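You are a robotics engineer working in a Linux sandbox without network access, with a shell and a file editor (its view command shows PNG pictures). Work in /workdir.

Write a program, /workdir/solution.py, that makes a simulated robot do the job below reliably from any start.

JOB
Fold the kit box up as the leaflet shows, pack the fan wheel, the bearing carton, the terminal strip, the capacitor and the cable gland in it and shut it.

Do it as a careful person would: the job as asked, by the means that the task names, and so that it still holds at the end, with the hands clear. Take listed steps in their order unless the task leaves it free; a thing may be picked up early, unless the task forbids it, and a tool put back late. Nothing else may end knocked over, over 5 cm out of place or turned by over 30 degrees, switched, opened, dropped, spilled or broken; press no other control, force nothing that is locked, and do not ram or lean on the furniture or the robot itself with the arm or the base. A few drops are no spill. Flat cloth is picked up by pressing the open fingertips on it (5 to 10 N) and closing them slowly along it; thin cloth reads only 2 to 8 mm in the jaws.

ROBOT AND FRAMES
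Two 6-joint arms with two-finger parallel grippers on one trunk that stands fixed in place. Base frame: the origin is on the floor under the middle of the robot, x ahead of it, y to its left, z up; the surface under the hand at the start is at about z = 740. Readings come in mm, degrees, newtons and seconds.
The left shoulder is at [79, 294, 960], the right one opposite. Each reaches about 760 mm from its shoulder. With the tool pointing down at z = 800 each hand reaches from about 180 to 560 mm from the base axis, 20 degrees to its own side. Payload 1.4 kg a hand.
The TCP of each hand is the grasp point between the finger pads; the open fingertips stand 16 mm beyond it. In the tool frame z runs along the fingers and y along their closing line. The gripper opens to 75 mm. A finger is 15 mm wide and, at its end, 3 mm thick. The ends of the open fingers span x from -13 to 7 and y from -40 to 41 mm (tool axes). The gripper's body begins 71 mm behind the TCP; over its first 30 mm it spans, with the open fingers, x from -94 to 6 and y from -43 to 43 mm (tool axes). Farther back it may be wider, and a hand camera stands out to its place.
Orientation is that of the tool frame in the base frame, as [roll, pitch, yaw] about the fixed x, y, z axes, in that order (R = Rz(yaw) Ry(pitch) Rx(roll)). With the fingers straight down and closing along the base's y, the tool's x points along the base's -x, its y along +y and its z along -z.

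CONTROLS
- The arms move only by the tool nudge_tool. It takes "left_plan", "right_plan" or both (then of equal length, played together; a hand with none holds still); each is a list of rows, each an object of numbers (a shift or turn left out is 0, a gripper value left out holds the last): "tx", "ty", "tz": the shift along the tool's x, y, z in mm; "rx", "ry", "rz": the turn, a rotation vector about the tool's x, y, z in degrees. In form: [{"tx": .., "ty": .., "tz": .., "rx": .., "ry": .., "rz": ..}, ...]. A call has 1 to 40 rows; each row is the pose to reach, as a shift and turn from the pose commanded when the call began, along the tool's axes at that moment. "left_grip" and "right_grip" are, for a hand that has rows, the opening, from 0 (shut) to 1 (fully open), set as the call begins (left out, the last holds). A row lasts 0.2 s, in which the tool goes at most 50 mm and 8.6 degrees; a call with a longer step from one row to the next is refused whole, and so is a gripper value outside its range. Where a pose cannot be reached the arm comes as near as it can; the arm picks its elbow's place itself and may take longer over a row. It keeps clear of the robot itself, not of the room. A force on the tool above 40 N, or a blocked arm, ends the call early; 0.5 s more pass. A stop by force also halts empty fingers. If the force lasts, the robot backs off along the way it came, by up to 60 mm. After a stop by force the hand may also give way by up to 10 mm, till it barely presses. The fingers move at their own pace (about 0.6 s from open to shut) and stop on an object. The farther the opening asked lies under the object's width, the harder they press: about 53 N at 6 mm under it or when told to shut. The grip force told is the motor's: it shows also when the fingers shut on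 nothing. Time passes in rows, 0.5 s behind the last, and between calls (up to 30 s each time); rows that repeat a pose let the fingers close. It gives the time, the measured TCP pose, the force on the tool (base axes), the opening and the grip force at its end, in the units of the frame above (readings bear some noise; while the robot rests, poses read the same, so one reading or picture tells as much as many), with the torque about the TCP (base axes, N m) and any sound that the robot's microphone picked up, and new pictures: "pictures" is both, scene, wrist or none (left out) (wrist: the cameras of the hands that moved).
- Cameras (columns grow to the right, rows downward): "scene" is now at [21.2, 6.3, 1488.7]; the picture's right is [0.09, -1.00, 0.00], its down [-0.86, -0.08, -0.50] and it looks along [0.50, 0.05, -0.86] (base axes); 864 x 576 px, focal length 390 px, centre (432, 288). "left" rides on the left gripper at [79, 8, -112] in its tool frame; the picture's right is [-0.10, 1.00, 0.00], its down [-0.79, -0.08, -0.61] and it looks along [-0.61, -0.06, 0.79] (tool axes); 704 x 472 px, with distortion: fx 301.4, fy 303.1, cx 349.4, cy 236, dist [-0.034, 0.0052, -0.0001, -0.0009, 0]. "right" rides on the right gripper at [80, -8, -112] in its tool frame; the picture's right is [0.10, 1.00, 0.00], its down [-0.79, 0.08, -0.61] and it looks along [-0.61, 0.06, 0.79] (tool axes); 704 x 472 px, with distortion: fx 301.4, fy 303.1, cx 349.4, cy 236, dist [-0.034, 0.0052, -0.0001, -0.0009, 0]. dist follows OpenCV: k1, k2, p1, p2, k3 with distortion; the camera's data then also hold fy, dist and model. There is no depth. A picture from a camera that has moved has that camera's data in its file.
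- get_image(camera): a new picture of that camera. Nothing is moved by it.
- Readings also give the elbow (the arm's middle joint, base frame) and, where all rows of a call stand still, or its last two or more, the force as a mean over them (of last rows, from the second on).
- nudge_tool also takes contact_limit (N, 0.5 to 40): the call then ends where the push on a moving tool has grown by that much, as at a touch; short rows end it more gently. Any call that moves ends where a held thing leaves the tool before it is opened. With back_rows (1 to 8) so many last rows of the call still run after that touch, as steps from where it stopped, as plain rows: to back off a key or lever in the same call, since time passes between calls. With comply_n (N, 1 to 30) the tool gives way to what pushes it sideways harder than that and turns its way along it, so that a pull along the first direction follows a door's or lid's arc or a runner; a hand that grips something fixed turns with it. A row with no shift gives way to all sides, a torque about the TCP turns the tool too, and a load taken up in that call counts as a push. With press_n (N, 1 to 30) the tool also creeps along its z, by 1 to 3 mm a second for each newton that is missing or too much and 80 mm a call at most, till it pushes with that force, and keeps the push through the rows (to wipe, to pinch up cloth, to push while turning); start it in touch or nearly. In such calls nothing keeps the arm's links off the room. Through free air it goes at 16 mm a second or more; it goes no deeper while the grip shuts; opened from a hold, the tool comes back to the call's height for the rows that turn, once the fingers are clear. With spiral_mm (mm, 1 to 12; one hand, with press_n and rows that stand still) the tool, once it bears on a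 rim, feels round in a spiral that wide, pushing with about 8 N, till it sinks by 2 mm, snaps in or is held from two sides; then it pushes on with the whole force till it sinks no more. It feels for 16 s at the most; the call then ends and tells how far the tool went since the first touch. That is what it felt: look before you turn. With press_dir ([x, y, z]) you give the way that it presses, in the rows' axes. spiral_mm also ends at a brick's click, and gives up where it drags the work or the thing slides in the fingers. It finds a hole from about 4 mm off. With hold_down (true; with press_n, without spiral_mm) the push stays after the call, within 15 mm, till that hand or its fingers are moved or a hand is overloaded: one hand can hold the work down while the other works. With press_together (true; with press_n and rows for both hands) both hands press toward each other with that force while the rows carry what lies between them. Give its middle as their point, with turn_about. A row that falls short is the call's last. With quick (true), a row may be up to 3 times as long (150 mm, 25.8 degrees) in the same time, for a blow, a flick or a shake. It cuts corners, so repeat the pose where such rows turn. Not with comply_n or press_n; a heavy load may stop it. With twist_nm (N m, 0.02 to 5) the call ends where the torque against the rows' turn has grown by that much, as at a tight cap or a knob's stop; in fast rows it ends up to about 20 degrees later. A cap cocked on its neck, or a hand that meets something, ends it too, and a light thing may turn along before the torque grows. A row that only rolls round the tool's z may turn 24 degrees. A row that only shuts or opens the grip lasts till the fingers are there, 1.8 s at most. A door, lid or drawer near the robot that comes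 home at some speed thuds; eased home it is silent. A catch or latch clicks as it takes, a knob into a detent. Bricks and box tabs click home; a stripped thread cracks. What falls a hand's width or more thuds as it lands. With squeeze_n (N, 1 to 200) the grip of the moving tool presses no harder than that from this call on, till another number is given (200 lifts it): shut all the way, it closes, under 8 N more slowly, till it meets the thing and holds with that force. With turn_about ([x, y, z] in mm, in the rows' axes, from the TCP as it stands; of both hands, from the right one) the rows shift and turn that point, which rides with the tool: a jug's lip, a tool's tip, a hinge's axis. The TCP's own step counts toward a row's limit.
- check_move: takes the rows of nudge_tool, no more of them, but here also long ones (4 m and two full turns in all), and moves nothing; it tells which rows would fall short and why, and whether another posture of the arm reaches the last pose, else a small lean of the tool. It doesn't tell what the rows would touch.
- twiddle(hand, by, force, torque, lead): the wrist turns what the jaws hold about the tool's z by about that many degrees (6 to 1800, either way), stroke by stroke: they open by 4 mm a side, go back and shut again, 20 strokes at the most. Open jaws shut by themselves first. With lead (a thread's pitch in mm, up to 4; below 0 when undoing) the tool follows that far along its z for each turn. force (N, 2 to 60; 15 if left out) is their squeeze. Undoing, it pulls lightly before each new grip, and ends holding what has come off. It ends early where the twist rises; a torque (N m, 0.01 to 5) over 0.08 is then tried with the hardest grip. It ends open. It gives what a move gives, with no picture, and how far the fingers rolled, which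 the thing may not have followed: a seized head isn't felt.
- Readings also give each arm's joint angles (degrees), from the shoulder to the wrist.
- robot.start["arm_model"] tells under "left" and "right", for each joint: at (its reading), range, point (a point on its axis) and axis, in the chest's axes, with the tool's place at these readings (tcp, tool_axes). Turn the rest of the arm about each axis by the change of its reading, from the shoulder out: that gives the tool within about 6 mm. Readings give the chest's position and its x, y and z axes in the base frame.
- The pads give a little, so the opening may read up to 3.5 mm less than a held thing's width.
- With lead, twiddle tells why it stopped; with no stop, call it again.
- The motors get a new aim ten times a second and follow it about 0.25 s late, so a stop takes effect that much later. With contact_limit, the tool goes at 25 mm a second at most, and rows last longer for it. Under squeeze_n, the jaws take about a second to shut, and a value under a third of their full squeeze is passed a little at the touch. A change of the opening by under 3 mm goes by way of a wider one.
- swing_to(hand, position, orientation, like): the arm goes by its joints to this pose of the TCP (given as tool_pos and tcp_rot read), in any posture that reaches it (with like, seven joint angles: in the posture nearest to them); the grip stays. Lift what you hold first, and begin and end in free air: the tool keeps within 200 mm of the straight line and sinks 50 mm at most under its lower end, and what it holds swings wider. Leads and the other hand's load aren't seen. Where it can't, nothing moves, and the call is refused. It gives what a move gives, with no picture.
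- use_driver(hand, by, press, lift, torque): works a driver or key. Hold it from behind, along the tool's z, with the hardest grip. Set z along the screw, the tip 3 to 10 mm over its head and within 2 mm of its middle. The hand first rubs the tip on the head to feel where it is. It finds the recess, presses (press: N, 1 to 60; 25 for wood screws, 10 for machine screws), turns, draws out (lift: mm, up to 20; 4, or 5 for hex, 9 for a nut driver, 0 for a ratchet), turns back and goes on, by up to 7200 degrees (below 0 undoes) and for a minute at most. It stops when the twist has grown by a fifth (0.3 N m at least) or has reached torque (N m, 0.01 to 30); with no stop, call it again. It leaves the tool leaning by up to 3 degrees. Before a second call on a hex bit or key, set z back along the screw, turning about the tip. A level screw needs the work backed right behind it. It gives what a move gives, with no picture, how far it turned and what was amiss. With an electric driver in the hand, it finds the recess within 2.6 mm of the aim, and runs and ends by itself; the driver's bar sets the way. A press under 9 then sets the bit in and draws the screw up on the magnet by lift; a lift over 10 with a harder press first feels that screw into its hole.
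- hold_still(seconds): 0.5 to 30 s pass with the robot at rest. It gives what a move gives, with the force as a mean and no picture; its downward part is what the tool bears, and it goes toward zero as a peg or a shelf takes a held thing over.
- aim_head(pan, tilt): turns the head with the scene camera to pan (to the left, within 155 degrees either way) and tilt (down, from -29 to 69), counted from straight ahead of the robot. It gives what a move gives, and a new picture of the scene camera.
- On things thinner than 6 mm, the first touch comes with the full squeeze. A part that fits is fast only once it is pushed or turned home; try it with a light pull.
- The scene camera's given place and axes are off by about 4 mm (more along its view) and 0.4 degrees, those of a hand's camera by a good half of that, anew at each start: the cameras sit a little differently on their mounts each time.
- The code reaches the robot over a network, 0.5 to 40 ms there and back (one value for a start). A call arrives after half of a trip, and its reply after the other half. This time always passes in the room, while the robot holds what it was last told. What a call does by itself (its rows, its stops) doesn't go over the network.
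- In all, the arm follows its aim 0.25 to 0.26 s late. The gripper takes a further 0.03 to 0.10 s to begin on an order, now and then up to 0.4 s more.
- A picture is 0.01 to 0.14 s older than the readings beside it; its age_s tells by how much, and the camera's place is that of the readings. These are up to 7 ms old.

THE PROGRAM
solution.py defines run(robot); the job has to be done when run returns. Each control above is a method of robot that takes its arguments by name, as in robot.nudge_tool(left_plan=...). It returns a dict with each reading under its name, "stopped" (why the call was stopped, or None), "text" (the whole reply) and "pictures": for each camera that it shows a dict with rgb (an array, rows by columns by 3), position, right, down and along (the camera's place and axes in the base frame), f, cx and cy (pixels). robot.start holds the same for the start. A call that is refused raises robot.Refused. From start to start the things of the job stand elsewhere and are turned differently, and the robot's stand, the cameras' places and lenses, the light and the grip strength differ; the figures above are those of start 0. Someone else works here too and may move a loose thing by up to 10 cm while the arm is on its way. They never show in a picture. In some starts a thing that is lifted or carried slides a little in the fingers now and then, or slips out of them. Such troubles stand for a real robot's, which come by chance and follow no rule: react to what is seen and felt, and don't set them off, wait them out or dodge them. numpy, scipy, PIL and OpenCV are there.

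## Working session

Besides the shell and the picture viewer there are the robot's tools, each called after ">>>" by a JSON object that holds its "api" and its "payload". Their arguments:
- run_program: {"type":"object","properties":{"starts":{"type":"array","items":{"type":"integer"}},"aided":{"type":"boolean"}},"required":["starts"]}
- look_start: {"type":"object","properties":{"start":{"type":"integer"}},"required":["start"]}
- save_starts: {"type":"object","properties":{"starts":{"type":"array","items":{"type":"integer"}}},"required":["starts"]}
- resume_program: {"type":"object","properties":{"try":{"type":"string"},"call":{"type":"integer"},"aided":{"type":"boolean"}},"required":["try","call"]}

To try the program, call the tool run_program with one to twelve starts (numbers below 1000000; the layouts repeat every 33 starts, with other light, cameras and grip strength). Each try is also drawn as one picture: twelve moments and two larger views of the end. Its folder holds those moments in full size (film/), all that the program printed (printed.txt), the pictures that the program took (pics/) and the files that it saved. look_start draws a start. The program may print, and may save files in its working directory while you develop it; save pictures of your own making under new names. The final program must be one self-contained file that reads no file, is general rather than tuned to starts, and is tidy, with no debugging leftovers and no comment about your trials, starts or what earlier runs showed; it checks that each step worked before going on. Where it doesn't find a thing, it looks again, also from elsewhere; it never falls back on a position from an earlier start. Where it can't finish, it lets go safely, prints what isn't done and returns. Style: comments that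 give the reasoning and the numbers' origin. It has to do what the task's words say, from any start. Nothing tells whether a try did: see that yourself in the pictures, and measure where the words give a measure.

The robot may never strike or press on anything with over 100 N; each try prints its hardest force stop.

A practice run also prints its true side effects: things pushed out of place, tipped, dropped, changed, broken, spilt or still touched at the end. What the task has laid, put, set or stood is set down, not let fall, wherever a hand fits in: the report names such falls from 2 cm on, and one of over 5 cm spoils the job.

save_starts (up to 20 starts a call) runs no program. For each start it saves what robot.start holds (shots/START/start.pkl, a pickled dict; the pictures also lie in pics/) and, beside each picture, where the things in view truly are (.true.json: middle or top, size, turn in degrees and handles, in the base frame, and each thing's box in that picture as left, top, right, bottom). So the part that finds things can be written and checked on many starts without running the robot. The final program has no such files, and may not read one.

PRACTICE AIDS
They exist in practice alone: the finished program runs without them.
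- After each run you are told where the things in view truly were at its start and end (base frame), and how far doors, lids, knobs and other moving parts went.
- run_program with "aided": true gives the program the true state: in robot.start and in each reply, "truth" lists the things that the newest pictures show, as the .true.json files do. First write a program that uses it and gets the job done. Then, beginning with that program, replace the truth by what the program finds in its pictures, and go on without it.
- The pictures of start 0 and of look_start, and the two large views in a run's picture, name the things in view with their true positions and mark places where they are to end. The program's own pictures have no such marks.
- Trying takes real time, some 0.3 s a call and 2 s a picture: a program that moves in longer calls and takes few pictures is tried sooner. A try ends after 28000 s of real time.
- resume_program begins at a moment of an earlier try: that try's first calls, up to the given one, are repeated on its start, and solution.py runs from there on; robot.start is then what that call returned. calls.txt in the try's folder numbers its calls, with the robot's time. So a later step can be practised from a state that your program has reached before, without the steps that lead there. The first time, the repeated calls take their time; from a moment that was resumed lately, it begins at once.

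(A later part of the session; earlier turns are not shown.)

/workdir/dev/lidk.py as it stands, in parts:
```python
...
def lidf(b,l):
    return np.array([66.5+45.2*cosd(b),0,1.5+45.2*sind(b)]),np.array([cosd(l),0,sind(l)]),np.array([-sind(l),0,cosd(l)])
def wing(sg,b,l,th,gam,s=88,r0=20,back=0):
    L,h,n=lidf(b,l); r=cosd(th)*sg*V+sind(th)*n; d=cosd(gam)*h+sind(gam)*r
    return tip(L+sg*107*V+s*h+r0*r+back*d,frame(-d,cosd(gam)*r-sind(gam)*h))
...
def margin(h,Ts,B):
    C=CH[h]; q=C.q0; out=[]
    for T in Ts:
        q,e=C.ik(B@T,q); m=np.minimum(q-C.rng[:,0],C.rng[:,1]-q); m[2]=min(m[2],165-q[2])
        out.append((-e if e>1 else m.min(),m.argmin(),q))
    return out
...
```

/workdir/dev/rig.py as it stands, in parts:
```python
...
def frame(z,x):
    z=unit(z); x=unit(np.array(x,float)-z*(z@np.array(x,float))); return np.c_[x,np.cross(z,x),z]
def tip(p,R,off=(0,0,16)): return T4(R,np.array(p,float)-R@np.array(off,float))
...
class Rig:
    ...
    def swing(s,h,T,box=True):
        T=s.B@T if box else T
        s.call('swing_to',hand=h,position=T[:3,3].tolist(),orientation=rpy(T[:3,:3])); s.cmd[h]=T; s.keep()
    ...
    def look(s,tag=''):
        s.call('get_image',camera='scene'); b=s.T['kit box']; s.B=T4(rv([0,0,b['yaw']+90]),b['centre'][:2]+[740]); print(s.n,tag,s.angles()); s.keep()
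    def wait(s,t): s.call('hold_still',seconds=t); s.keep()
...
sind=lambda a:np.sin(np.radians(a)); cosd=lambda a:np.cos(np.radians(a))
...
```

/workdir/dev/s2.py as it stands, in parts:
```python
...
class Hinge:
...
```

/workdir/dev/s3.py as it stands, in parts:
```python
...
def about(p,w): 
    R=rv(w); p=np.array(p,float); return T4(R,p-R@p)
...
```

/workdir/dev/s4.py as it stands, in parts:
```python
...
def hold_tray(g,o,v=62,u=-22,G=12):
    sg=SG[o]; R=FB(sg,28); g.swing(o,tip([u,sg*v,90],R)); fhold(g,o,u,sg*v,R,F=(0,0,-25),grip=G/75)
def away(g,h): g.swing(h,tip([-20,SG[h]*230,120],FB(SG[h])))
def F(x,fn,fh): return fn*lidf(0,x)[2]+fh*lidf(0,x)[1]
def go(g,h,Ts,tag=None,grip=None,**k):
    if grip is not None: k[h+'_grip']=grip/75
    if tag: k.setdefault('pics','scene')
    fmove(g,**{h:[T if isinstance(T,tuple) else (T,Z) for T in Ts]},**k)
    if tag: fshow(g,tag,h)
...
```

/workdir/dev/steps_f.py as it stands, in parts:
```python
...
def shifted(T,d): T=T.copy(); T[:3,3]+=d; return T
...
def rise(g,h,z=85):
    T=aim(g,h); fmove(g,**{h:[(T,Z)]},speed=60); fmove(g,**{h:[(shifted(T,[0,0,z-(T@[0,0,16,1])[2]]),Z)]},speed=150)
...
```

View /workdir/runs/064_start2/film.png

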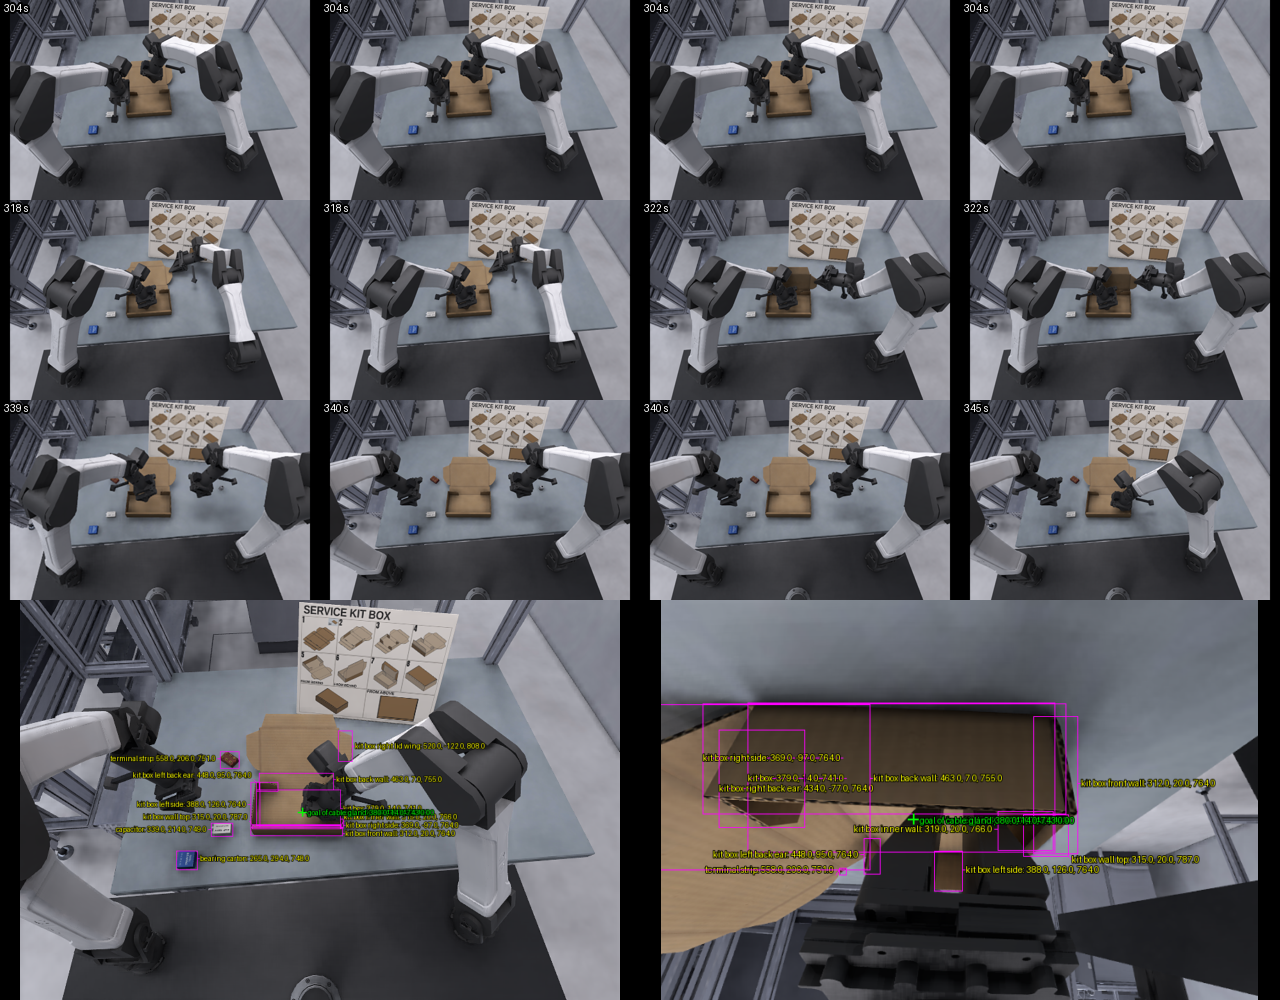

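```bash
cd /workdir; cat dev/util.py dev/flatfit.py dev/top.py; python3 -c "
import json
t=json.load(open('start0/pics/000_scene.true.json')) if __import__('os').path.exists('start0/pics/000_scene.true.json') else None
print(t)"; ls shots/2 shots/2/pics; python3 -c "
import sys; sys.path.insert(0,'dev')
import json
for t in json.load(open('shots/2/pics/000_scene.true.json')): print(t)
" | head -40
```

```text
import json,glob,pickle,numpy as np,cv2
def truth(s):
    T={}
    for c in ['scene','left','right']:
        for t in json.load(open(f'/workdir/shots/{s}/pics/000_{c}.true.json'))['things']: T[t['name']]=t
    return T
def start(s): return pickle.load(open(f'/workdir/shots/{s}/start.pkl','rb'))
def loadpic(f):
    c=json.load(open(f.replace('.png','.json')))
    c={k:(np.array(v) if isinstance(v,list) else v) for k,v in c.items()}
    c['rgb']=cv2.imread(f)[:,:,::-1].copy(); return c
def proj(c,P):
    d=np.asarray(P,float)-c['position']
    z=d@c['along']; x=d@c['right']/z; y=d@c['down']/z
    if 'dist' in c:
        k1,k2,p1,p2,k3=c['dist']; r2=x*x+y*y; g=1+k1*r2+k2*r2*r2
        x,y=x*g+2*p1*x*y+p2*(r2+2*x*x),y*g+p1*(r2+2*y*y)+2*p2*x*y
    return np.stack([c['f']*x+c['cx'],c.get('fy',c['f'])*y+c['cy']],-1)
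import sys; sys.path.insert(0,'/workdir/dev')
from util import *; from kin import *
from scipy.ndimage import map_coordinates
HALF=[(-162,0),(-162,45),(-165.5,47),(-165.5,77),(-162,79),(-162,107.5),(-118.5,108),(-111.6,111.5),(-111.6,115),(-123.5,115),(-123.5,145),(-104,155),(-63,155),(-63,156.5),(63,156.5),(63,155),(97,155),(115,145),(115,115),(111.7,115),(111.7,107),(117,107),(121,120),(135,133),(157,145),(214,145),(226,107),(234.6,107),(234.6,102),(271,90),(271,0)]
OUT=np.array(HALF+[(u,-v) for u,v in HALF[-2:0:-1]],float)
def samples(poly,step=4,minlen=12):
    P=[];N=[];I=[]
    for i,(a,b) in enumerate(zip(poly,np.roll(poly,-1,0))):
        L=np.linalg.norm(b-a)
        if L<minlen: continue
        t=(b-a)/L
        for s in np.linspace(3,L-3,max(2,int(L/step))): P.append(a+t*s); N.append([-t[1],t[0]]); I.append(i)
    return np.array(P),np.array(N),np.array(I)
SP,SN,SI=samples(OUT)
def camT(c): return T4(Rot.from_matrix(np.c_[c['right'],c['down'],c['along']]).as_matrix(),c['position'])
def pj(c,T,P):
    d=(P-T[:3,3])@T[:3,:3]; z=np.maximum(d[...,2],1e-3); x=d[...,0]/z;y=d[...,1]/z
    if 'dist' in c:
        k1,k2,p1,p2,k3=c['dist']; r2=np.minimum(x*x+y*y,4); g=1+k1*r2+k2*r2*r2
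        x,y=x*g+2*p1*x*y+p2*(r2+2*x*x),y*g+p1*(r2+2*y*y)+2*p2*x*y
    return np.stack([c['f']*x+c['cx']-.5,c.get('fy',c['f'])*y+c['cy']-.5],-1)
def step(T,d): return T4(Rot.from_rotvec(d[3:]).as_matrix()@T[:3,:3],T[:3,3]+d[:3])
def fit(c,T,ranges=(40,40,25,15,8,4,3,3)):
    im=cv2.GaussianBlur(c['rgb'].astype(np.float32),(0,0),.7)
    ch=(im[...,0]-im[...,2]); br=im.max(-1)
    dark=cv2.dilate((br<0.55*np.median(br[ch>25])).astype(np.uint8),np.ones((5,5)))
    dark=cv2.dilate(cv2.morphologyEx((br<0.6*np.median(br[ch>25])).astype(np.uint8),cv2.MORPH_OPEN,np.ones((5,5))),np.ones((7,7)))
    H,W=br.shape
    for rg in ranges:
        facing=((T[:2,3]-SP)*SN).sum(1)>0
        P=np.c_[SP,np.where(facing,0,3.)]; p=pj(c,T,P); t=pj(c,T,P+np.c_[SN[:,1],-SN[:,0],0*SN[:,0]])-p
        n=np.c_[-t[:,1],t[:,0]]; n/=np.linalg.norm(n,axis=1)[:,None]+1e-9
        n*=np.sign(((pj(c,T,P+np.c_[SN,0*SN[:,0]])-p)*n).sum(1))[:,None]
        s=np.arange(-rg-2,rg+2.01,.5); q=p[:,None]+s[None,:,None]*n[:,None]
        cc=[q[...,1],q[...,0]]
        nc=map_coordinates(ch/(br+20),cc,order=1,cval=np.nan); dk=map_coordinates(dark,cc,order=0,cval=1)
        nc[dk>0]=np.nan
        g=np.nan_to_num(nc[:,:-6]-nc[:,6:]); ss=s[3:-3]
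        k=g.argmax(1); gm=g.max(1); ok=(gm>.12)&(k>0)&(k<len(ss)-1)
        k=np.clip(k,1,len(ss)-2); i=np.arange(len(k)); a,b,d=g[i,k-1],g[i,k],g[i,k+1]
        off=ss[k]+.25*(a-d)/np.minimum(a-2*b+d,-1e-6)
        tgt=p+off[:,None]*n
        for it in range(5):
            p=pj(c,T,P); r=((tgt-p)*n).sum(1)
            Jm=np.stack([((pj(c,step(T,e*1e-4),P)-p)*n).sum(1)/1e-4 for e in np.eye(6)],1)
            w=ok/(1+(r/max(rg/6,.6))**2)
            A=Jm.T@(Jm*w[:,None])+np.diag([1e-2]*3+[300]*3)
            T=step(T,np.linalg.solve(A,Jm.T@(w*r)))
    return T,ok,r,np.sqrt(np.diag(np.linalg.inv(A))),P
def boxpose(T):
    b=T['kit box']; c=np.array(b['centre'][:2],float); 
    L={'left side':(0,134.2),'right side':(0,-134.2),'inner wall':(-140.4,0),'wall top':(-115.1,0),'left front ear':(-91.8,134),'right front ear':(-91.8,-134),'left back ear':(88.6,134),'right back ear':(88.6,-134),'back wall':(89.2,0),'front wall':(-89.2,0),'lid':(173.5,0),'left lid wing':(176,123.5),'right lid wing':(176,-123.5)}
    A=[0j];B=[complex(*c)]
    for k,v in L.items():
        if 'kit box '+k in T: A.append(complex(*v)); B.append(complex(*T['kit box '+k]['centre'][:2]))
    A=np.array(A);B=np.array(B); r=((B-B.mean())*np.conj(A-A.mean())).sum(); r/=abs(r); o=B.mean()-r*A.mean()
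    return T4(rv([0,0,np.degrees(np.angle(r))]),[o.real,o.imag,740])
if __name__=='__main__':
  for run,s in (('006_start3',3),('006_start24',24)):
    st,log=pickle.load(open(f'runs/{run}/log.pkl','rb')); B=boxpose(truth(s)); Bi=np.linalg.inv(B)
    out=[];ims=[]
    for h,cmd,r in log:
        c=r['pictures'][h]; C=camT(c); T,ok,res,sd,P=fit(c,Bi@C); Ct=B@T
        if h=='scene': print('scene',(Ct[:3,3]-C[:3,3]).round(1),Rot.from_matrix(Ct[:3,:3]@C[:3,:3].T).as_rotvec(True).round(2),np.median(abs(res[ok])).round(2)); continue
        M=T4(Rot.from_euler('xyz',r[h+'_tcp_rot'],degrees=True).as_matrix(),r[h+'_tool_pos'])
        Mt=Ct@np.linalg.inv(C)@M
        print(h[0],np.round(np.array(r[h+'_joint angles'])[J]).astype(int),'sag',(M[:3,3]-cmd[0]).round().astype(int),'err',(Mt[:3,3]-M[:3,3]).round(1),Rot.from_matrix(Mt[:3,:3]@M[:3,:3].T).as_rotvec(True).round(1),ok.sum(),np.median(abs(res[ok])).round(2),sd[:3].max().round(1)) if s==3 else 0
        out.append((h,np.array(r[h+'_joint angles'])[J],M,Mt,ok,res,sd,np.linalg.inv(M)@C))
        im=c['rgb'][:,:,::-1].copy()
        for p,o in zip(pj(c,T,P),ok):
            if abs(p).max()<2000: cv2.circle(im,tuple(np.round(p).astype(int)),1,(0,255,0) if o else (0,0,255),-1)
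        ims.append(im)
    pickle.dump((st['arm_model'],out),open(f'dev/cal{s}.pkl','wb'))
    if s==3: cv2.imwrite('pics/a.png',np.vstack([np.hstack(ims[0:2]),np.hstack(ims[20:22])]))
import sys; sys.path.insert(0,'/workdir/dev')
from flatfit import *
ims=[]
S=[int(a) for a in sys.argv[1:]]
for s in S:
    c=start(s)['pictures']['scene']; k=5
    X,Y=np.meshgrid(np.arange(1000,50,-k),np.arange(650,-650,-k),indexing='ij')
    p=proj(c,np.stack([X,Y,0*X+740],-1)).astype('float32')
    im=cv2.remap(c['rgb'][:,:,::-1].copy(),p[...,0],p[...,1],1); im=(255*(im/255)**.7).astype('uint8')
    B=boxpose(truth(s)); P=OUT@B[:2,:2].T+B[:2,3]
    f=lambda P:np.round(np.c_[(650-P[:,1])/k,(1000-P[:,0])/k]).astype(np.int32)
    cv2.polylines(im,[f(P)],True,(0,255,0),1)
    cv2.polylines(im,[f(OUT+[400,0])],True,(0,0,255),1)
    for n in ('fan wheel','bearing carton','terminal strip','capacitor','cable gland'):
        if n in truth(s): cv2.circle(im,tuple(f(np.array([truth(s)[n]['centre']]))[0]),5,(255,0,0),1)
    cv2.putText(im,str(s),(3,14),0,.5,(0,255,255),2); ims.append(im)
while len(ims)%6: ims.append(ims[0]*0)
cv2.imwrite('pics/a.png',np.vstack([np.hstack(ims[i:i+6]) for i in range(0,len(ims),6)]))
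None
shots/2:
pics
start.pkl

shots/2/pics:
000_left.json
000_left.png
000_left.true.json
000_right.json
000_right.png
000_right.true.json
000_scene.json
000_scene.png
000_scene.true.json
time_s
things
```

```bash
cd /workdir; cat > /tmp/t1.py <<'E'
import sys; sys.path.insert(0,'/workdir/dev')
from lidk import *
def mm(h,Ts,B): return ' '.join('%d(%d)'%(a,i) for a,i,q in margin(h,Ts,B))
for xc in (350,375):
  B=T4(rv([0,0,0]),[xc,0,740]); print('xc',xc)
  for gam in (90,80,70):
    for th in (25,35):
      print(' raise',gam,th,mm('right',[wing(-1,b,l,th,gam,s=82) for b,l in ((14,14),(35,37),(60,64),(90,95),(75,110),(60,122),(45,78))],B))
  for gam in (30,38,45):
    for l in (80,95):
      print(' twist',gam,l,mm('right',[wing(-1,55,l,th,gam,s=82) for th in (20,38,60,90,120,135,145,155)],B))
  def fl(b,l,th,v,sx):
      L,h,n=lidf(b,l); r=cosd(th)*h+sind(th)*n
      return tip(L+122.9*h+v*V+14*r,frame(-r,sx*V))
  for sx in (1,-1):
    for v in (-30,-70):
      print(' flap',sx,v,mm('right',[fl(b,l,th,v,sx) for b,l,th in ((45,78,15),(45,78,30),(45,78,50),(42,72,70),(40,68,90),(38,65,100),(38,65,110),(38,65,120))],B))
E
python3 /tmp/t1.py
```

```text
xc 350
 raise 90 25 23(4) 23(4) 24(4) -107(3) -258(2) -364(2) 13(3)
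 raise 90 35 33(4) 35(4) 27(2) -162(2) -315(2) -432(2) 9(3)
 raise 80 25 -1(3) 25(4) 26(4) 9(2) -93(3) -237(2) 27(4)
 raise 80 35 25(3) 35(4) 36(2) 0(3) -196(2) -321(2) 24(2)
 raise 70 25 -39(3) 29(4) 31(4) 14(2) 4(2) -103(2) 33(4)
 raise 70 35 -27(3) 38(4) 41(4) 7(2) -37(2) -216(2) 31(2)
 twist 30 80 37(3) 46(3) 51(3) 46(3) 29(3) 17(3) 8(3) -12(3)
 twist 30 95 53(2) 46(2) 43(2) 47(2) 51(3) 35(5) 23(5) 12(5)
 twist 38 80 46(3) 58(3) 56(2) 58(3) 36(3) 20(3) 7(3) -34(3)
 twist 38 95 46(2) 38(2) 33(2) 39(2) 49(4) 32(5) 19(5) 6(5)
 twist 45 80 49(4) 52(2) 47(2) 52(2) 41(3) 21(3) 6(3) -61(3)
 twist 45 95 40(2) 30(2) 26(2) 32(2) 41(4) 28(5) 13(5) 0(5)
 flap 1 -30 -4(5) -11(5) -11(5) 1(5) 9(5) 15(5) 4(3) -104(3)
 flap 1 -70 3(5) 1(5) 1(5) 5(5) 12(5) 17(5) -3(3) -145(3)
 flap -1 -30 -13(3) -392(1) -378(1) -365(1) -360(1) -370(1) -395(1) -443(1)
 flap -1 -70 1(3) 30(3) 61(3) 51(2) 40(2) 36(3) 11(3) -50(3)
xc 375
 raise 90 25 23(4) 23(4) 24(4) -81(3) -224(3) -347(2) 17(3)
 raise 90 35 33(4) 35(4) 33(2) -128(3) -303(2) -405(2) 13(3)
 raise 80 25 -21(3) 25(4) 26(4) 15(2) -64(3) -198(3) 27(4)
 raise 80 35 -11(3) 35(4) 38(4) 5(3) -156(3) -304(2) 30(2)
 raise 70 25 -54(3) 21(3) 31(4) 20(2) 9(2) -67(3) 32(4)
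 raise 70 35 -45(3) 36(3) 41(4) 12(2) -9(3) -185(2) 38(2)
 twist 30 80 32(3) 43(3) 48(3) 44(3) 27(3) 13(3) 2(3) -78(3)
 twist 30 95 59(3) 52(2) 49(2) 52(2) 51(3) 38(3) 26(5) 14(5)
 twist 38 80 42(3) 55(3) 62(3) 56(3) 34(3) 17(3) 3(3) -98(3)
 twist 38 95 52(2) 43(2) 39(2) 43(2) 50(4) 35(5) 22(5) 9(5)
 twist 45 80 49(4) 59(2) 53(2) 58(2) 40(3) 19(3) 3(3) -92(3)
 twist 45 95 47(2) 36(2) 31(2) 36(2) 42(4) 32(5) 17(5) 3(5)
 flap 1 -30 0(5) -5(5) -4(5) 3(5) 11(5) 16(5) 8(3) -76(3)
 flap 1 -70 4(5) 2(5) 3(5) 7(5) 14(5) 18(5) 3(3) -109(3)
 flap -1 -30 -29(3) -400(1) -388(1) -378(1) -376(1) -387(1) -413(1) -457(1)
 flap -1 -70 -53(3) 27(3) 61(3) 55(4) 44(2) 38(3) 14(3) -32(3)
```

```bash
cd /workdir; cat > dev/s5.py <<'E'
from s4 import *
def lidest(g,b0,l0):
    """(b, lambda) from whatever the newest truth shows"""
    from scipy.optimize import least_squares
    T={t['name'][8:]:t for t in g.r.get('truth') or [] if t['name'].startswith('kit box ')}; Bi=np.linalg.inv(g.B)
    def res(x):
        b,l=x; L,h,n=lidf(b,l); r=[(b-b0)/30,(l-b-l0+b0)/30]
        if 'back wall' in T: r+=[3*(b-T['back wall']['now'])]
        if 'lid' in T: r+=[3*(l-b-T['lid']['now'])]
        for k,s,w in (('left lid wing',64.5,0),('right lid wing',64.5,0),('lid flap',122.9,18)):
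            if k in T:
                a=T[k]['now']; p=L+s*h+(16.5*sind(a)*n if not w else w*(cosd(a)*h+sind(a)*n)); r+=list((p-(Bi@np.r_[T[k]['centre'],1])[:3])[[0,2]]/2)
        return r
    g.lid=least_squares(res,[b0,l0]).x; print('   lid',g.lid,list(T)); return g.lid
def move_box(g,h,x,y,th):
    K=Hinge(g,h,(0,SG[h]*111.5),(0,SG[h])); g.swing(h,K.C(2,85,0)[0]); K.go(K.C(2,20,0),grip=35,speed=120); K.go(K.C(2,20,0),grip=0,squeeze_n=200)
    D=np.linalg.inv(g.B)@T4(rv([0,0,th]),[x,y,740]); T=D@K.C(0,21,0)[0]; K.go((T,Z),speed=80); K.go((T,Z),grip=30); K.go((shifted(T,[0,0,70]),Z),speed=150); g.look('dragged')
def grip_wing(g,h,gam,th0,S=200,back=55):
    sg=SG[h]; b,l=g.lid; L,hh,n=lidf(b,l); tilt=about(L+sg*127*np.array([0,1,0])+82*hh,sg*th0*hh); W0=lambda back: tilt@wing(sg,b,l,0,gam,s=82,back=back)
    g.swing(h,W0(back)); go(g,h,[W0(back)],grip=50); go(g,h,[W0(0)],speed=80); go(g,h,[W0(0)],grip=0,squeeze_n=S,tag='grip'); return b,l
def raise_lid(g,h='right',gam=83):
    sg=SG[h]; o=OTHER[h]; hold_tray(g,o,-45,-20,30); b,l=grip_wing(g,h,gam,26); W=lambda b,l,th=20,**k: wing(sg,b,l,th,gam,s=82,**k)
    go(g,h,[(W(x,x),F(x,2.5*x/90,2)) for x in np.linspace(l,90,6)[1:]],speed=80,dr=7,tag='up'); g.wait(8)
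    go(g,h,[(W(60,90),F(90,0,-2)),(W(27,92),F(90,0,-6))],speed=80,dr=7,tag='lid'); g.wait(8)
    go(g,h,[W(44,76)],speed=80,dr=7); go(g,h,[W(44,76)],grip=30); go(g,h,[W(44,76,back=55)],speed=120); away(g,h); rise(g,o,100); away(g,o); g.look('raised'); lidest(g,44,76)
def twist(g,h,top=150,t=8,gam=38):
    sg=SG[h]; o=OTHER[h]; hold_tray(g,o,62,-25); b,l=grip_wing(g,h,gam,25); W=lambda *a,**k: wing(sg,*a,gam,s=82,**k)
    go(g,h,[W(b+x*(57-b),l+x*(97-l),25+x*75) for x in np.linspace(0,1,7)[1:]],speed=80,dr=7,tag='100')
    go(g,h,[W(57,97,a) for a in np.linspace(100,top,6)[1:]],speed=80,dr=7,tag='twist'); g.wait(t)
    go(g,h,[W(57,97,a) for a in np.linspace(top,110,4)[1:]]+[W(b,l+2,88)],speed=80,dr=7,tag='back')
    go(g,h,[W(b,l+2,88)],grip=30); go(g,h,[W(b,l+2,88,back=60)],speed=120)
    away(g,h); rise(g,o,100); away(g,o); g.look('wing'); lidest(g,b,l)
def flapfold(g,h='right',top=110,t=8):
    sg=SG[h]; o=OTHER[h]; b,l=g.lid; hold_tray(g,o,62,-25); Vv=np.array([0,1.,0])
    def P(b,l,th,back=0):
        L,hh,n=lidf(b,l); r=cosd(th)*hh+sind(th)*n
        return tip(L+122.9*hh+sg*66*Vv+(14+back)*r,frame(-r,sg*Vv))
    L,hh,n=lidf(b,l); P0=lambda back: about(L+139*hh,[0,-25,0])@P(b,l,0,back)
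    g.swing(h,P0(45)); go(g,h,[P0(45)],grip=50); go(g,h,[P0(0)],speed=80); go(g,h,[P0(0)],grip=0,tag='grip')
    go(g,h,[P(b+x*(38-b),l+x*(66-l),25+x*(top-25)) for x in np.linspace(0,1,7)[1:]],speed=80,dr=7,tag='flap'); g.wait(t)
    go(g,h,[P(40,70,85),P(b,l,60)],speed=80,dr=7); go(g,h,[P(b,l,60)],grip=30); go(g,h,[P(b,l,60,50)],speed=120)
    away(g,h); rise(g,o,100); away(g,o); g.look('flap'); lidest(g,b,l)
E
cat > solution.py <<'E'
import sys; sys.path.insert(0,'/workdir/dev')
from s5 import *
def run(robot):
    g=Rig(robot,('060',161)); g.mute=('side','ear','front','inner','top'); g.look('resumed')
    away(g,'right'); move_box(g,'left',350,0,0); lidest(g,14,14)
    g.swing('right',tip([60,-220,100],FB(-1,40))); raise_lid(g); twist(g,'left'); twist(g,'right'); flapfold(g)
E
```

```text
(no output)
```

>>> {"api": "resume_program", "payload": {"try": "060_start2", "call": 161, "aided": true}}

```text
start 2: the program crashed; ended at 317 s after 14 calls; force stops 0; side effects: kit box is still touched; picture: runs/065_start2/film.png
truly, at the start (base frame, mm): kit box middle [417.0, -13.0, 741.0], turned -98.0 degrees; fan wheel middle [566.0, -423.0, 749.0], turned -169.0 degrees; kit box inside top [418.0, -13.0, 743.0], turned -98.0 degrees; bearing carton middle [265.0, 294.0, 748.0], turned 178.0 degrees; terminal strip middle [558.0, 206.0, 751.0], turned -131.0 degrees; capacitor middle [339.0, 214.0, 749.0], turned 88.0 degrees; cable gland middle [454.0, -399.0, 751.0], turned 80.0 degrees; kit box right front ear middle [307.0, -133.0, 741.0], turned to -0.0 degrees (shut 90.0, open 0.0); kit box left front ear middle [344.0, 132.0, 741.0], turned to -0.0 degrees (shut 90.0, open 0.0); kit box right side middle [398.0, -146.0, 741.0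], turned to 0.0 degrees (shut 90.0, open 0.0); kit box front wall middle [328.0, -1.0, 741.0], turned to -0.0 degrees (shut 90.0, open 0.0); kit box wall top middle [303.0, 3.0, 741.0], turned to -0.0 degrees (shut 90.0, open 0.0); kit box inner wall middle [277.0, 6.0, 741.0], turned to -0.0 degrees (shut 90.0, open 0.0); kit box left side middle [435.0, 120.0, 741.0], turned to 0.0 degrees (shut 90.0, open 0.0); kit box right back ear middle [486.0, -158.0, 741.0], turned to 0.0 degrees (shut 90.0, open 0.0); kit box left back ear middle [523.0, 108.0, 741.0], turned to 0.0 degrees (shut 90.0, open 0.0)
truly, at the end (base frame, mm): kit box middle [357.0, 4.0, 741.0], turned -89.0 degrees; fan wheel middle [566.0, -423.0, 749.0], turned -169.0 degrees; kit box inside top [358.0, 4.0, 743.0], turned -89.0 degrees; bearing carton middle [265.0, 294.0, 748.0], turned 178.0 degrees; capacitor middle [339.0, 214.0, 749.0], turned 88.0 degrees; cable gland middle [454.0, -399.0, 751.0], turned 80.0 degrees; kit box inner wall middle [297.0, 4.0, 766.0], turned to 98.4 degrees (shut 90.0, open 0.0); kit box front wall middle [290.0, 4.0, 764.0], turned to 89.4 degrees (shut 90.0, open 0.0); kit box wall top middle [293.0, 4.0, 787.0], turned to 80.5 degrees (shut 90.0, open 0.0); kit box right side middle [358.0, -108.0, 764.0], turned to 88.7 degrees (shut 90.0, open 0.0); kit box right back ear middle [421.0, -81.0, 764.0], turned to 89.2 degrees (shut 90.0, open 0.0); kit box back wall middle [445.0, 5.0, 747.0], turned to 13.9 degrees (shut 90.0, open 0.0); kit box left front ear middle [292.0, 87.0, 765.0], turned to 89.6 degrees (shut 90.0, open 0.0); kit box left back ear middle [418.0, 92.0, 764.0], turned to 92.5 degrees (shut 90.0, open 0.0); kit box left side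 middle [355.0, 116.0, 764.0], turned to 88.7 degrees (shut 90.0, open 0.0); kit box right lid wing middle [531.0, -117.0, 768.0], turned to 0.2 degrees (shut 90.0, open 0.0)
truly, parts that move: kit box right front ear turns from 90 (shut) to 0 (open) degrees: -0 at the start, -0 to -0 on the way, -0 at the end; kit box left front ear turns from 90 (shut) to 0 (open) degrees: -0 at the start, -0 to 89.6 on the way, 89.6 at the end; kit box right side turns from 90 (shut) to 0 (open) degrees: 0 at the start, 0 to 88.7 on the way, 88.7 at the end; kit box front wall turns from 90 (shut) to 0 (open) degrees: -0 at the start, -0 to 89.4 on the way, 89.4 at the end; kit box wall top turns from 90 (shut) to 0 (open) degrees: -0 at the start, -0 to 80.5 on the way, 80.5 at the end; kit box inner wall turns from 90 (shut) to 0 (open) degrees: -0 at the start, -0 to 98.4 on the way, 98.4 at the end; kit box left side turns from 90 (shut) to 0 (open) degrees: 0 at the start, 0 to 88.7 on the way, 88.7 at the end; kit box right back ear turns from 90 (shut) to 0 (open) degrees: 0 at the start, 0 to 89.2 on the way, 89.2 at the end
162 resumed box(384,15,0) bw=14
170 dragged box(357,4,1) bw=14
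   lid [13.9 13.9] ['inside', 'left side', 'left front ear', 'left back ear', 'wall top', 'inner wall', 'front wall', 'right side', 'back wall', 'right back ear']
Traceback (most recent call last):
  File "solution.py", line 6, in run
    g.swing('right',tip([60,-220,100],FB(-1,40))); raise_lid(g); twist(g,'left'); twist(g,'right'); flapfold(g)
                                                   ~~~~~~~~~^^^
  File "/workdir/dev/s5.py", line 22, in raise_lid
    sg=SG[h]; o=OTHER[h]; hold_tray(g,o,-45,-20,30); b,l=grip_wing(g,h,gam,26); W=lambda b,l,th=20,**k: wing(sg,b,l,th,gam,s=82,**k)
                                                         ~~~~~~~~~^^^^^^^^^^^^
  File "/workdir/dev/s5.py", line 20, in grip_wing
    g.swing(h,W0(back)); go(g,h,[W0(back)],grip=50); go(g,h,[W0(0)],speed=80); go(g,h,[W0(0)],grip=0,squeeze_n=S,tag='grip'); return b,l
    ~~~~~~~^^^^^^^^^^^^
  File "/workdir/dev/rig.py", line 41, in swing
    s.call('swing_to',hand=h,position=T[:3,3].tolist(),orientation=rpy(T[:3,:3])); s.cmd[h]=T; s.keep()
    ~~~~~~^^^^^^^^^^^^^^^^^^^^^^^^^^^^^^^^^^^^^^^^^^^^^^^^^^^^^^^^^^^^^^^^^^^^^^^
  File "/workdir/dev/rig.py", line 31, in call
    s.n+=1; r=getattr(s.robot,name)(**k); s.r={**s.r,'truth':None,'pictures':{},**r}; s.note(s.r)
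              ~~~~~~~~~~~~~~~~~~~~~^^^^^
Refused: it found no way there; nothing moved
```

```bash
cd /workdir; cat > /tmp/t1.py <<'E'
import sys; sys.path.insert(0,'/workdir/dev')
from lidk import *
def mm(h,Ts,B): return ' '.join('%d(%d)'%(a,i) for a,i,q in margin(h,Ts,B))
for xc,yc,yaw in ((350,0,0),(350,0,-12),(350,40,0),(350,-40,0)):
  B=T4(rv([0,0,yaw]),[xc,yc,740]); print('xc',xc,yc,yaw)
  for gam in (82,76,70):
    for th in (28,):
      print(' raise',gam,th,mm('right',[wing(-1,14,14,th,gam,s=62,r0=65)]+[wing(-1,b,l,th,gam,s=62) for b,l in ((14,14),(35,37),(60,64),(90,92),(60,92),(27,92),(45,78))],B))
E
python3 /tmp/t1.py
```

```text
xc 350 0 0
 raise 82 28 23(3) 27(4) 28(4) 29(4) 3(3) 5(3) 4(3) 26(2)
 raise 76 28 -15(3) 6(3) 29(4) 31(4) 11(2) 16(2) 21(2) 30(2)
 raise 70 28 -51(3) -21(3) 32(4) 34(4) 14(2) 19(2) 23(2) 35(2)
xc 350 0 -12
 raise 82 28 27(4) 28(4) 32(4) 19(2) -76(2) -57(3) -63(3) 11(2)
 raise 76 28 28(4) 28(4) 32(4) 25(2) -1(2) 3(2) 5(3) 14(2)
 raise 70 28 21(3) 28(4) 33(4) 31(2) 0(2) 5(2) 9(2) 19(2)
xc 350 40 0
 raise 82 28 27(4) 27(4) 30(4) 34(4) 1(3) 3(3) 3(3) 27(2)
 raise 76 28 11(3) 21(3) 31(4) 36(4) 12(2) 17(2) 19(3) 31(2)
 raise 70 28 -36(3) -20(3) 32(4) 38(4) 15(2) 20(2) 24(2) 35(2)
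xc 350 -40 0
 raise 82 28 10(3) 24(3) 26(4) 24(4) 8(3) 10(3) 9(3) 24(4)
 raise 76 28 -11(3) -4(3) -221(1) -258(1) -264(1) -247(1) -223(1) -240(1)
 raise 70 28 -79(3) -46(3) 31(4) 31(4) 14(2) 19(2) 23(2) 31(4)
```

```bash
cd /workdir; python3 - <<'E'
s=open('dev/s5.py').read()
s=s.replace('''def grip_wing(g,h,gam,th0,S=200,back=55):
    sg=SG[h]; b,l=g.lid; L,hh,n=lidf(b,l); tilt=about(L+sg*127*np.array([0,1,0])+82*hh,sg*th0*hh); W0=lambda back: tilt@wing(sg,b,l,0,gam,s=82,back=back)''','''def grip_wing(g,h,gam,th0,S=200,back=55,s=82):
    sg=SG[h]; b,l=g.lid; L,hh,n=lidf(b,l); tilt=about(L+sg*127*np.array([0,1,0])+s*hh,sg*th0*hh); W0=lambda back: tilt@(wing(sg,b,l,0,gam,s=s,back=back) if gam<60 else wing(sg,b,l,0,gam,s=s,r0=20+back))''')
s=s.replace("def raise_lid(g,h='right',gam=83)","def raise_lid(g,h='right',gam=80)").replace("grip_wing(g,h,gam,26); W=lambda b,l,th=20,**k: wing(sg,b,l,th,gam,s=82,**k)","grip_wing(g,h,gam,28,back=42,s=62); W=lambda b,l,th=26,**k: wing(sg,b,l,th,gam,s=62,**k)")
open('dev/s5.py','w').write(s)
E
sed -i 's/350,0,0/345,20,0/' solution.py
```

```text
(no output)
```

>>> {"api": "resume_program", "payload": {"try": "060_start2", "call": 161, "aided": true}}

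```text
start 2: the program crashed; ended at 429 s after 69 calls; force stops 0; side effects: kit box is still touched; picture: runs/066_start2/film.png
truly, at the start (base frame, mm): kit box middle [417.0, -13.0, 741.0], turned -98.0 degrees; fan wheel middle [566.0, -423.0, 749.0], turned -169.0 degrees; kit box inside top [418.0, -13.0, 743.0], turned -98.0 degrees; bearing carton middle [265.0, 294.0, 748.0], turned 178.0 degrees; terminal strip middle [558.0, 206.0, 751.0], turned -131.0 degrees; capacitor middle [339.0, 214.0, 749.0], turned 88.0 degrees; cable gland middle [454.0, -399.0, 751.0], turned 80.0 degrees; kit box right front ear middle [307.0, -133.0, 741.0], turned to -0.0 degrees (shut 90.0, open 0.0); kit box left front ear middle [344.0, 132.0, 741.0], turned to -0.0 degrees (shut 90.0, open 0.0); kit box right side middle [398.0, -146.0, 741.0], turned to 0.0 degrees (shut 90.0, open 0.0); kit box front wall middle [328.0, -1.0, 741.0], turned to -0.0 degrees (shut 90.0, open 0.0); kit box wall top middle [303.0, 3.0, 741.0], turned to -0.0 degrees (shut 90.0, open 0.0); kit box inner wall middle [277.0, 6.0, 741.0], turned to -0.0 degrees (shut 90.0, open 0.0); kit box left side middle [435.0, 120.0, 741.0], turned to 0.0 degrees (shut 90.0, open 0.0); kit box right back ear middle [486.0, -158.0, 741.0], turned to 0.0 degrees (shut 90.0, open 0.0); kit box left back ear middle [523.0, 108.0, 741.0], turned to 0.0 degrees (shut 90.0, open 0.0)
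truly, at the end (base frame, mm): kit box middle [344.0, 25.0, 741.0], turned -92.0 degrees; fan wheel middle [566.0, -423.0, 749.0], turned -169.0 degrees; kit box inside top [346.0, 25.0, 743.0], turned -92.0 degrees; bearing carton middle [265.0, 294.0, 748.0], turned 178.0 degrees; terminal strip middle [558.0, 206.0, 751.0], turned -131.0 degrees; capacitor middle [339.0, 214.0, 749.0], turned 88.0 degrees; cable gland middle [454.0, -399.0, 751.0], turned 80.0 degrees; kit box left front ear middle [284.0, 111.0, 765.0], turned to 89.6 degrees (shut 90.0, open 0.0); kit box left side middle [349.0, 137.0, 764.0], turned to 88.7 degrees (shut 90.0, open 0.0); kit box inner wall middle [285.0, 27.0, 766.0], turned to 98.4 degrees (shut 90.0, open 0.0); kit box front wall middle [278.0, 27.0, 764.0], turned to 89.4 degrees (shut 90.0, open 0.0); kit box wall top middle [281.0, 27.0, 787.0], turned to 80.6 degrees (shut 90.0, open 0.0); kit box left back ear middle [410.0, 109.0, 764.0], turned to 92.4 degrees (shut 90.0, open 0.0); kit box back wall middle [429.0, 21.0, 755.0], turned to 36.2 degrees (shut 90.0, open 0.0); kit box left lid wing middle [460.0, 129.0, 834.0], turned to 85.5 degrees (shut 90.0, open 0.0); kit box right side middle [340.0, -87.0, 764.0], turned to 88.7 degrees (shut 90.0, open 0.0)
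truly, parts that move: kit box right front ear turns from 90 (shut) to 0 (open) degrees: -0 at the start, -0 to -0 on the way, -0 at the end; kit box left front ear turns from 90 (shut) to 0 (open) degrees: -0 at the start, -0 to 89.6 on the way, 89.6 at the end; kit box right side turns from 90 (shut) to 0 (open) degrees: 0 at the start, 0 to 88.7 on the way, 88.7 at the end; kit box front wall turns from 90 (shut) to 0 (open) degrees: -0 at the start, -0 to 89.4 on the way, 89.4 at the end; kit box wall top turns from 90 (shut) to 0 (open) degrees: -0 at the start, -0 to 80.6 on the way, 80.6 at the end; kit box inner wall turns from 90 (shut) to 0 (open) degrees: -0 at the start, -0 to 98.4 on the way, 98.4 at the end; kit box left side turns from 90 (shut) to 0 (open) degrees: 0 at the start, 0 to 88.8 on the way, 88.7 at the end; kit box right back ear turns from 90 (shut) to 0 (open) degrees: 0 at the start, 0 to 89.5 on the way, 89.4 at the end
01 back l aim [ 97.8 107.7 117.1] got [ 99.8 108.3 120.8] rot [ 0.  -1.3  0.3] F [ 0.8 -1.1 -1.4] jaw 2.0 58.3 box(349,25,1) bw=35 l=40 llw=86
208 wing box(349,25,1) llw=86 rlw=12
   lid [37.3 68.5] ['inside', 'left side', 'right side', 'left lid wing', 'left front ear', 'right lid wing', 'left back ear', 'right back ear', 'wall top', 'inner wall']
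215 grip r aim [ 132.5 -127.   105.2] got [ 130.5 -126.5  110.5] rot [ 0.8 -0.1  0.1] F [ 0.9  1.2 -1. ] jaw 2.1 58.1 box(350,25,1) bw=36 rlw=28
216 100 r aim [  61.6 -103.5  118.4] got [  57.7 -102.7  117.2] rot [-1.5  0.9  2.4] F [-0.4 -0.8  0.4] jaw 2.0 58.2 box(350,25,1) l=39 lf=-2.5 rlw=101
217 twist r aim [ 71.2 -89.7 119.6] got [ 53.4 -91.6 120.3] rot [-2.3  4.9  3.9] F [4.1 3.5 0.9] jaw 2.0 57.7 box(344,25,-2) l=36 lf=-13 rlw=144
219 back r aim [ 110.9 -107.7  112.8] got [ 101.2 -112.6  112. ] rot [-0.8  1.9 -0.6] F [ 3.   2.3 -0.4] jaw 2.1 58.3 box(344,25,-2) l=37 rlw=90
226 wing box(344,25,-2) llw=86 rlw=86
   lid [36.  67.9] ['inside', 'left side', 'right side', 'right lid wing', 'left front ear', 'left lid wing', 'right back ear', 'left back ear', 'wall top', 'inner wall']
Traceback (most recent call last):
  File "solution.py", line 6, in run
    g.swing('right',tip([60,-220,100],FB(-1,40))); raise_lid(g); twist(g,'left'); twist(g,'right'); flapfold(g)
                                                                                                    ~~~~~~~~^^^
  File "/workdir/dev/s5.py", line 39, in flapfold
    g.swing(h,P0(45)); go(g,h,[P0(45)],grip=50); go(g,h,[P0(0)],speed=80); go(g,h,[P0(0)],grip=0,tag='grip')
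    ~~~~~~~^^^^^^^^^^
  File "/workdir/dev/rig.py", line 41, in swing
    s.call('swing_to',hand=h,position=T[:3,3].tolist(),orientation=rpy(T[:3,:3])); s.cmd[h]=T; s.keep()
    ~~~~~~^^^^^^^^^^^^^^^^^^^^^^^^^^^^^^^^^^^^^^^^^^^^^^^^^^^^^^^^^^^^^^^^^^^^^^^
  File "/workdir/dev/rig.py", line 31, in call
    s.n+=1; r=getattr(s.robot,name)(**k); s.r={**s.r,'truth':None,'pictures':{},**r}; s.note(s.r)
              ~~~~~~~~~~~~~~~~~~~~~^^^^^
Refused: it found no way there; nothing moved
```

```bash
cd /workdir; head -12 runs/066_start2/printed.txt; cat > /tmp/t1.py <<'E'
import sys; sys.path.insert(0,'/workdir/dev')
from s5 import *
from lidk import *
def mm(h,Ts,B): return ' '.join('%d(%d)'%(a,i) for a,i,q in margin(h,Ts,B))
sg=-1
def P(b,l,th,back=0,sx=-1):
    L,hh,n=lidf(b,l); r=cosd(th)*hh+sind(th)*n
    return tip(L+122.9*hh+sg*66*V+(14+back)*r,frame(-r,sx*V))
for xc,yc,yaw in ((345,20,0),(345,-30,0),(320,0,0),(345,-20,25),(345,0,45),(345,0,90)):
  B=T4(rv([0,0,yaw]),[xc,yc,740]); print('xc',xc,yc,yaw)
  for mis in (25,35,45):
   for sx in (-1,1):
    b,l=36,68; L,hh,n=lidf(b,l); P0=lambda back: about(L+139*hh,[0,-mis,0])@P(b,l,0,back,sx)
    print(mis,sx,mm('right',[P0(40),P0(0)]+[P(b,l,t,0,sx) for t in (50,70,90,100,110,120)],B))
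E
python3 /tmp/t1.py
```

```text
162 resumed box(384,15,0) bw=14
170 dragged box(350,25,1) bw=14
   lid [13.8 14.1] ['inside', 'left side', 'left front ear', 'left back ear', 'wall top', 'inner wall', 'front wall', 'right side', 'back wall', 'left lid wing']
178 grip r aim [ 170.5 -127.    27.3] got [ 170.5 -125.5   30.5] rot [ 0.7  0.1 -0.1] F [-1.5 -0.2 -0.3] jaw 2.2 57.9 box(350,25,1) bw=8.7 rlw=30
179 up r aim [  57.7 -125.   108.7] got [  60.3 -125.4  106.5] rot [-0.5  0.4 -0.8] F [-3.6 -1.2  6.1] jaw 2.2 58.2 box(349,24,0) bw=90 l=-4.0 rlw=28
181 lid r aim [  95.8 -125.    83.7] got [  97.  -127.6   81.1] rot [-0.4  0.6 -1. ] F [ 0.7  1.1 -6.3] jaw 2.2 58.0 box(349,24,0) bw=29 l=59 rlw=27
190 raised box(350,23,0) rlw=12
   lid [43.6 75.3] ['inside', 'right side', 'left side', 'right lid wing', 'left lid wing', 'left front ear', 'right back ear', 'left back ear', 'wall top', 'inner wall']
197 grip l aim [120.1 127.  112. ] got [118.3 126.3 115.7] rot [-0.7  0.3 -0. ] F [ 1.  -0.8  0. ] jaw 2.0 58.3 box(350,23,0) bw=42 l=30 llw=24
198 100 l aim [ 61.6 103.5 118.4] got [ 66.   98.7 126.8] rot [ 0.2 -1.3 -1.3] F [-0.1  0.4 -1.9] jaw 2.0 58.2 box(350,23,0) l=43 llw=97
199 twist l aim [ 71.2  89.7 119.6] got [ 71.7  83.7 128.5] rot [ 2.  -0.4 -4. ] F [ 1.5  2.1 -2. ] jaw 2.1 57.9 box(349,24,1) bw=55 l=38 lf=-6.9 llw=144
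201 back l aim [ 97.8 107.7 117.1] got [ 99.8 108.3 120.8] rot [ 0.  -1.3  0.3] F [ 0.8 -1.1 -1.4] jaw 2.0 58.3 box(349,25,1) bw=35 l=40 llw=86
xc 345 20 0
25 -1 -38(2) -16(3) -382(1) -367(1) -357(1) -369(1) -401(1) -455(1)
25 1 -14(3) 2(5) -1(5) 2(5) 10(5) 17(5) -30(3) -181(3)
35 -1 5(3) 15(3) 44(3) 55(4) 42(4) 33(3) 7(3) -70(3)
35 1 0(5) 0(5) -1(5) 2(5) 10(5) 17(5) -30(3) -181(3)
45 -1 28(3) 34(3) 44(3) 55(4) 42(4) 33(3) 7(3) -70(3)
45 1 -2(5) 0(5) -1(5) 2(5) 10(5) 17(5) -30(3) -181(3)
xc 345 -30 0
25 -1 -65(3) 1(3) 50(3) 51(2) 34(2) 25(3) 0(3) -110(3)
25 1 4(3) 7(5) 5(5) 7(5) 14(5) 12(3) -72(3) -253(3)
35 -1 16(3) 23(3) 50(3) 51(2) 34(2) 25(3) 0(3) -110(3)
35 1 6(5) 6(5) 5(5) 7(5) 14(5) 12(3) -72(3) -253(3)
45 -1 34(3) 41(3) 50(3) 51(2) 34(2) 25(3) 0(3) -110(3)
45 1 5(5) 6(5) 5(5) 7(5) 14(5) 12(3) -72(3) -253(3)
xc 320 0 0
25 -1 -68(3) 3(3) 48(3) 52(2) 36(2) 28(3) 1(3) -106(3)
25 1 2(5) 2(5) 0(5) 2(5) 10(5) 14(3) -70(3) -259(3)
35 -1 16(3) 23(3) 48(3) 52(2) 36(2) 28(3) 1(3) -106(3)
35 1 1(5) 1(5) 0(5) 2(5) 10(5) 14(3) -70(3) -259(3)
45 -1 33(3) 39(3) 48(3) 52(2) 36(2) 28(3) 1(3) -106(3)
45 1 0(5) 1(5) 0(5) 2(5) 10(5) 14(3) -70(3) -259(3)
xc 345 -20 25
25 -1 -39(3) -23(3) -415(1) -432(1) -451(1) -467(1) -487(1) -514(1)
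25 1 -34(3) -14(3) -426(1) -456(1) -492(1) -513(1) -534(1) -558(1)
35 -1 7(3) 16(3) 40(5) 39(5) 34(5) 20(3) -1(3) -103(3)
35 1 13(3) 21(3) 25(5) 25(5) 26(5) 16(3) -21(3) -139(3)
45 -1 34(3) 40(3) 40(5) 39(5) 34(5) 20(3) -1(3) -103(3)
45 1 25(5) 25(5) 25(5) 25(5) 26(5) 16(3) -21(3) -139(3)
xc 345 0 45
25 -1 -47(3) -36(2) -438(1) -465(1) -500(1) -520(1) -541(1) -564(1)
25 1 -51(2) -41(3) -430(1) -448(1) -471(1) -487(1) -507(1) -532(1)
35 -1 -18(3) -7(3) -438(1) -465(1) -500(1) -520(1) -541(1) -564(1)
35 1 -18(3) -17(3) -430(1) -448(1) -471(1) -487(1) -507(1) -532(1)
45 -1 26(5) 26(5) 26(5) 26(5) 27(5) 22(3) 3(3) -79(3)
45 1 27(3) 32(3) 38(5) 37(5) 33(5) 25(3) 5(3) -60(3)
xc 345 0 90
25 -1 -63(5) -49(5) -32(5) -21(5) 4(5) 14(5) 10(3) -64(3)
25 1 -69(2) -61(2) 2(2) -383(1) -370(1) -381(1) -415(1) -473(1)
35 -1 -32(3) -27(5) -442(1) -456(1) -456(1) -445(1) -428(1) -408(1)
35 1 -46(3) -45(3) 2(2) -383(1) -370(1) -381(1) -415(1) -473(1)
45 -1 -33(5) -29(5) -32(5) -21(5) 4(5) 14(5) 10(3) -64(3)
45 1 -24(2) -21(2) 2(2) -383(1) -370(1) -381(1) -415(1) -473(1)
```

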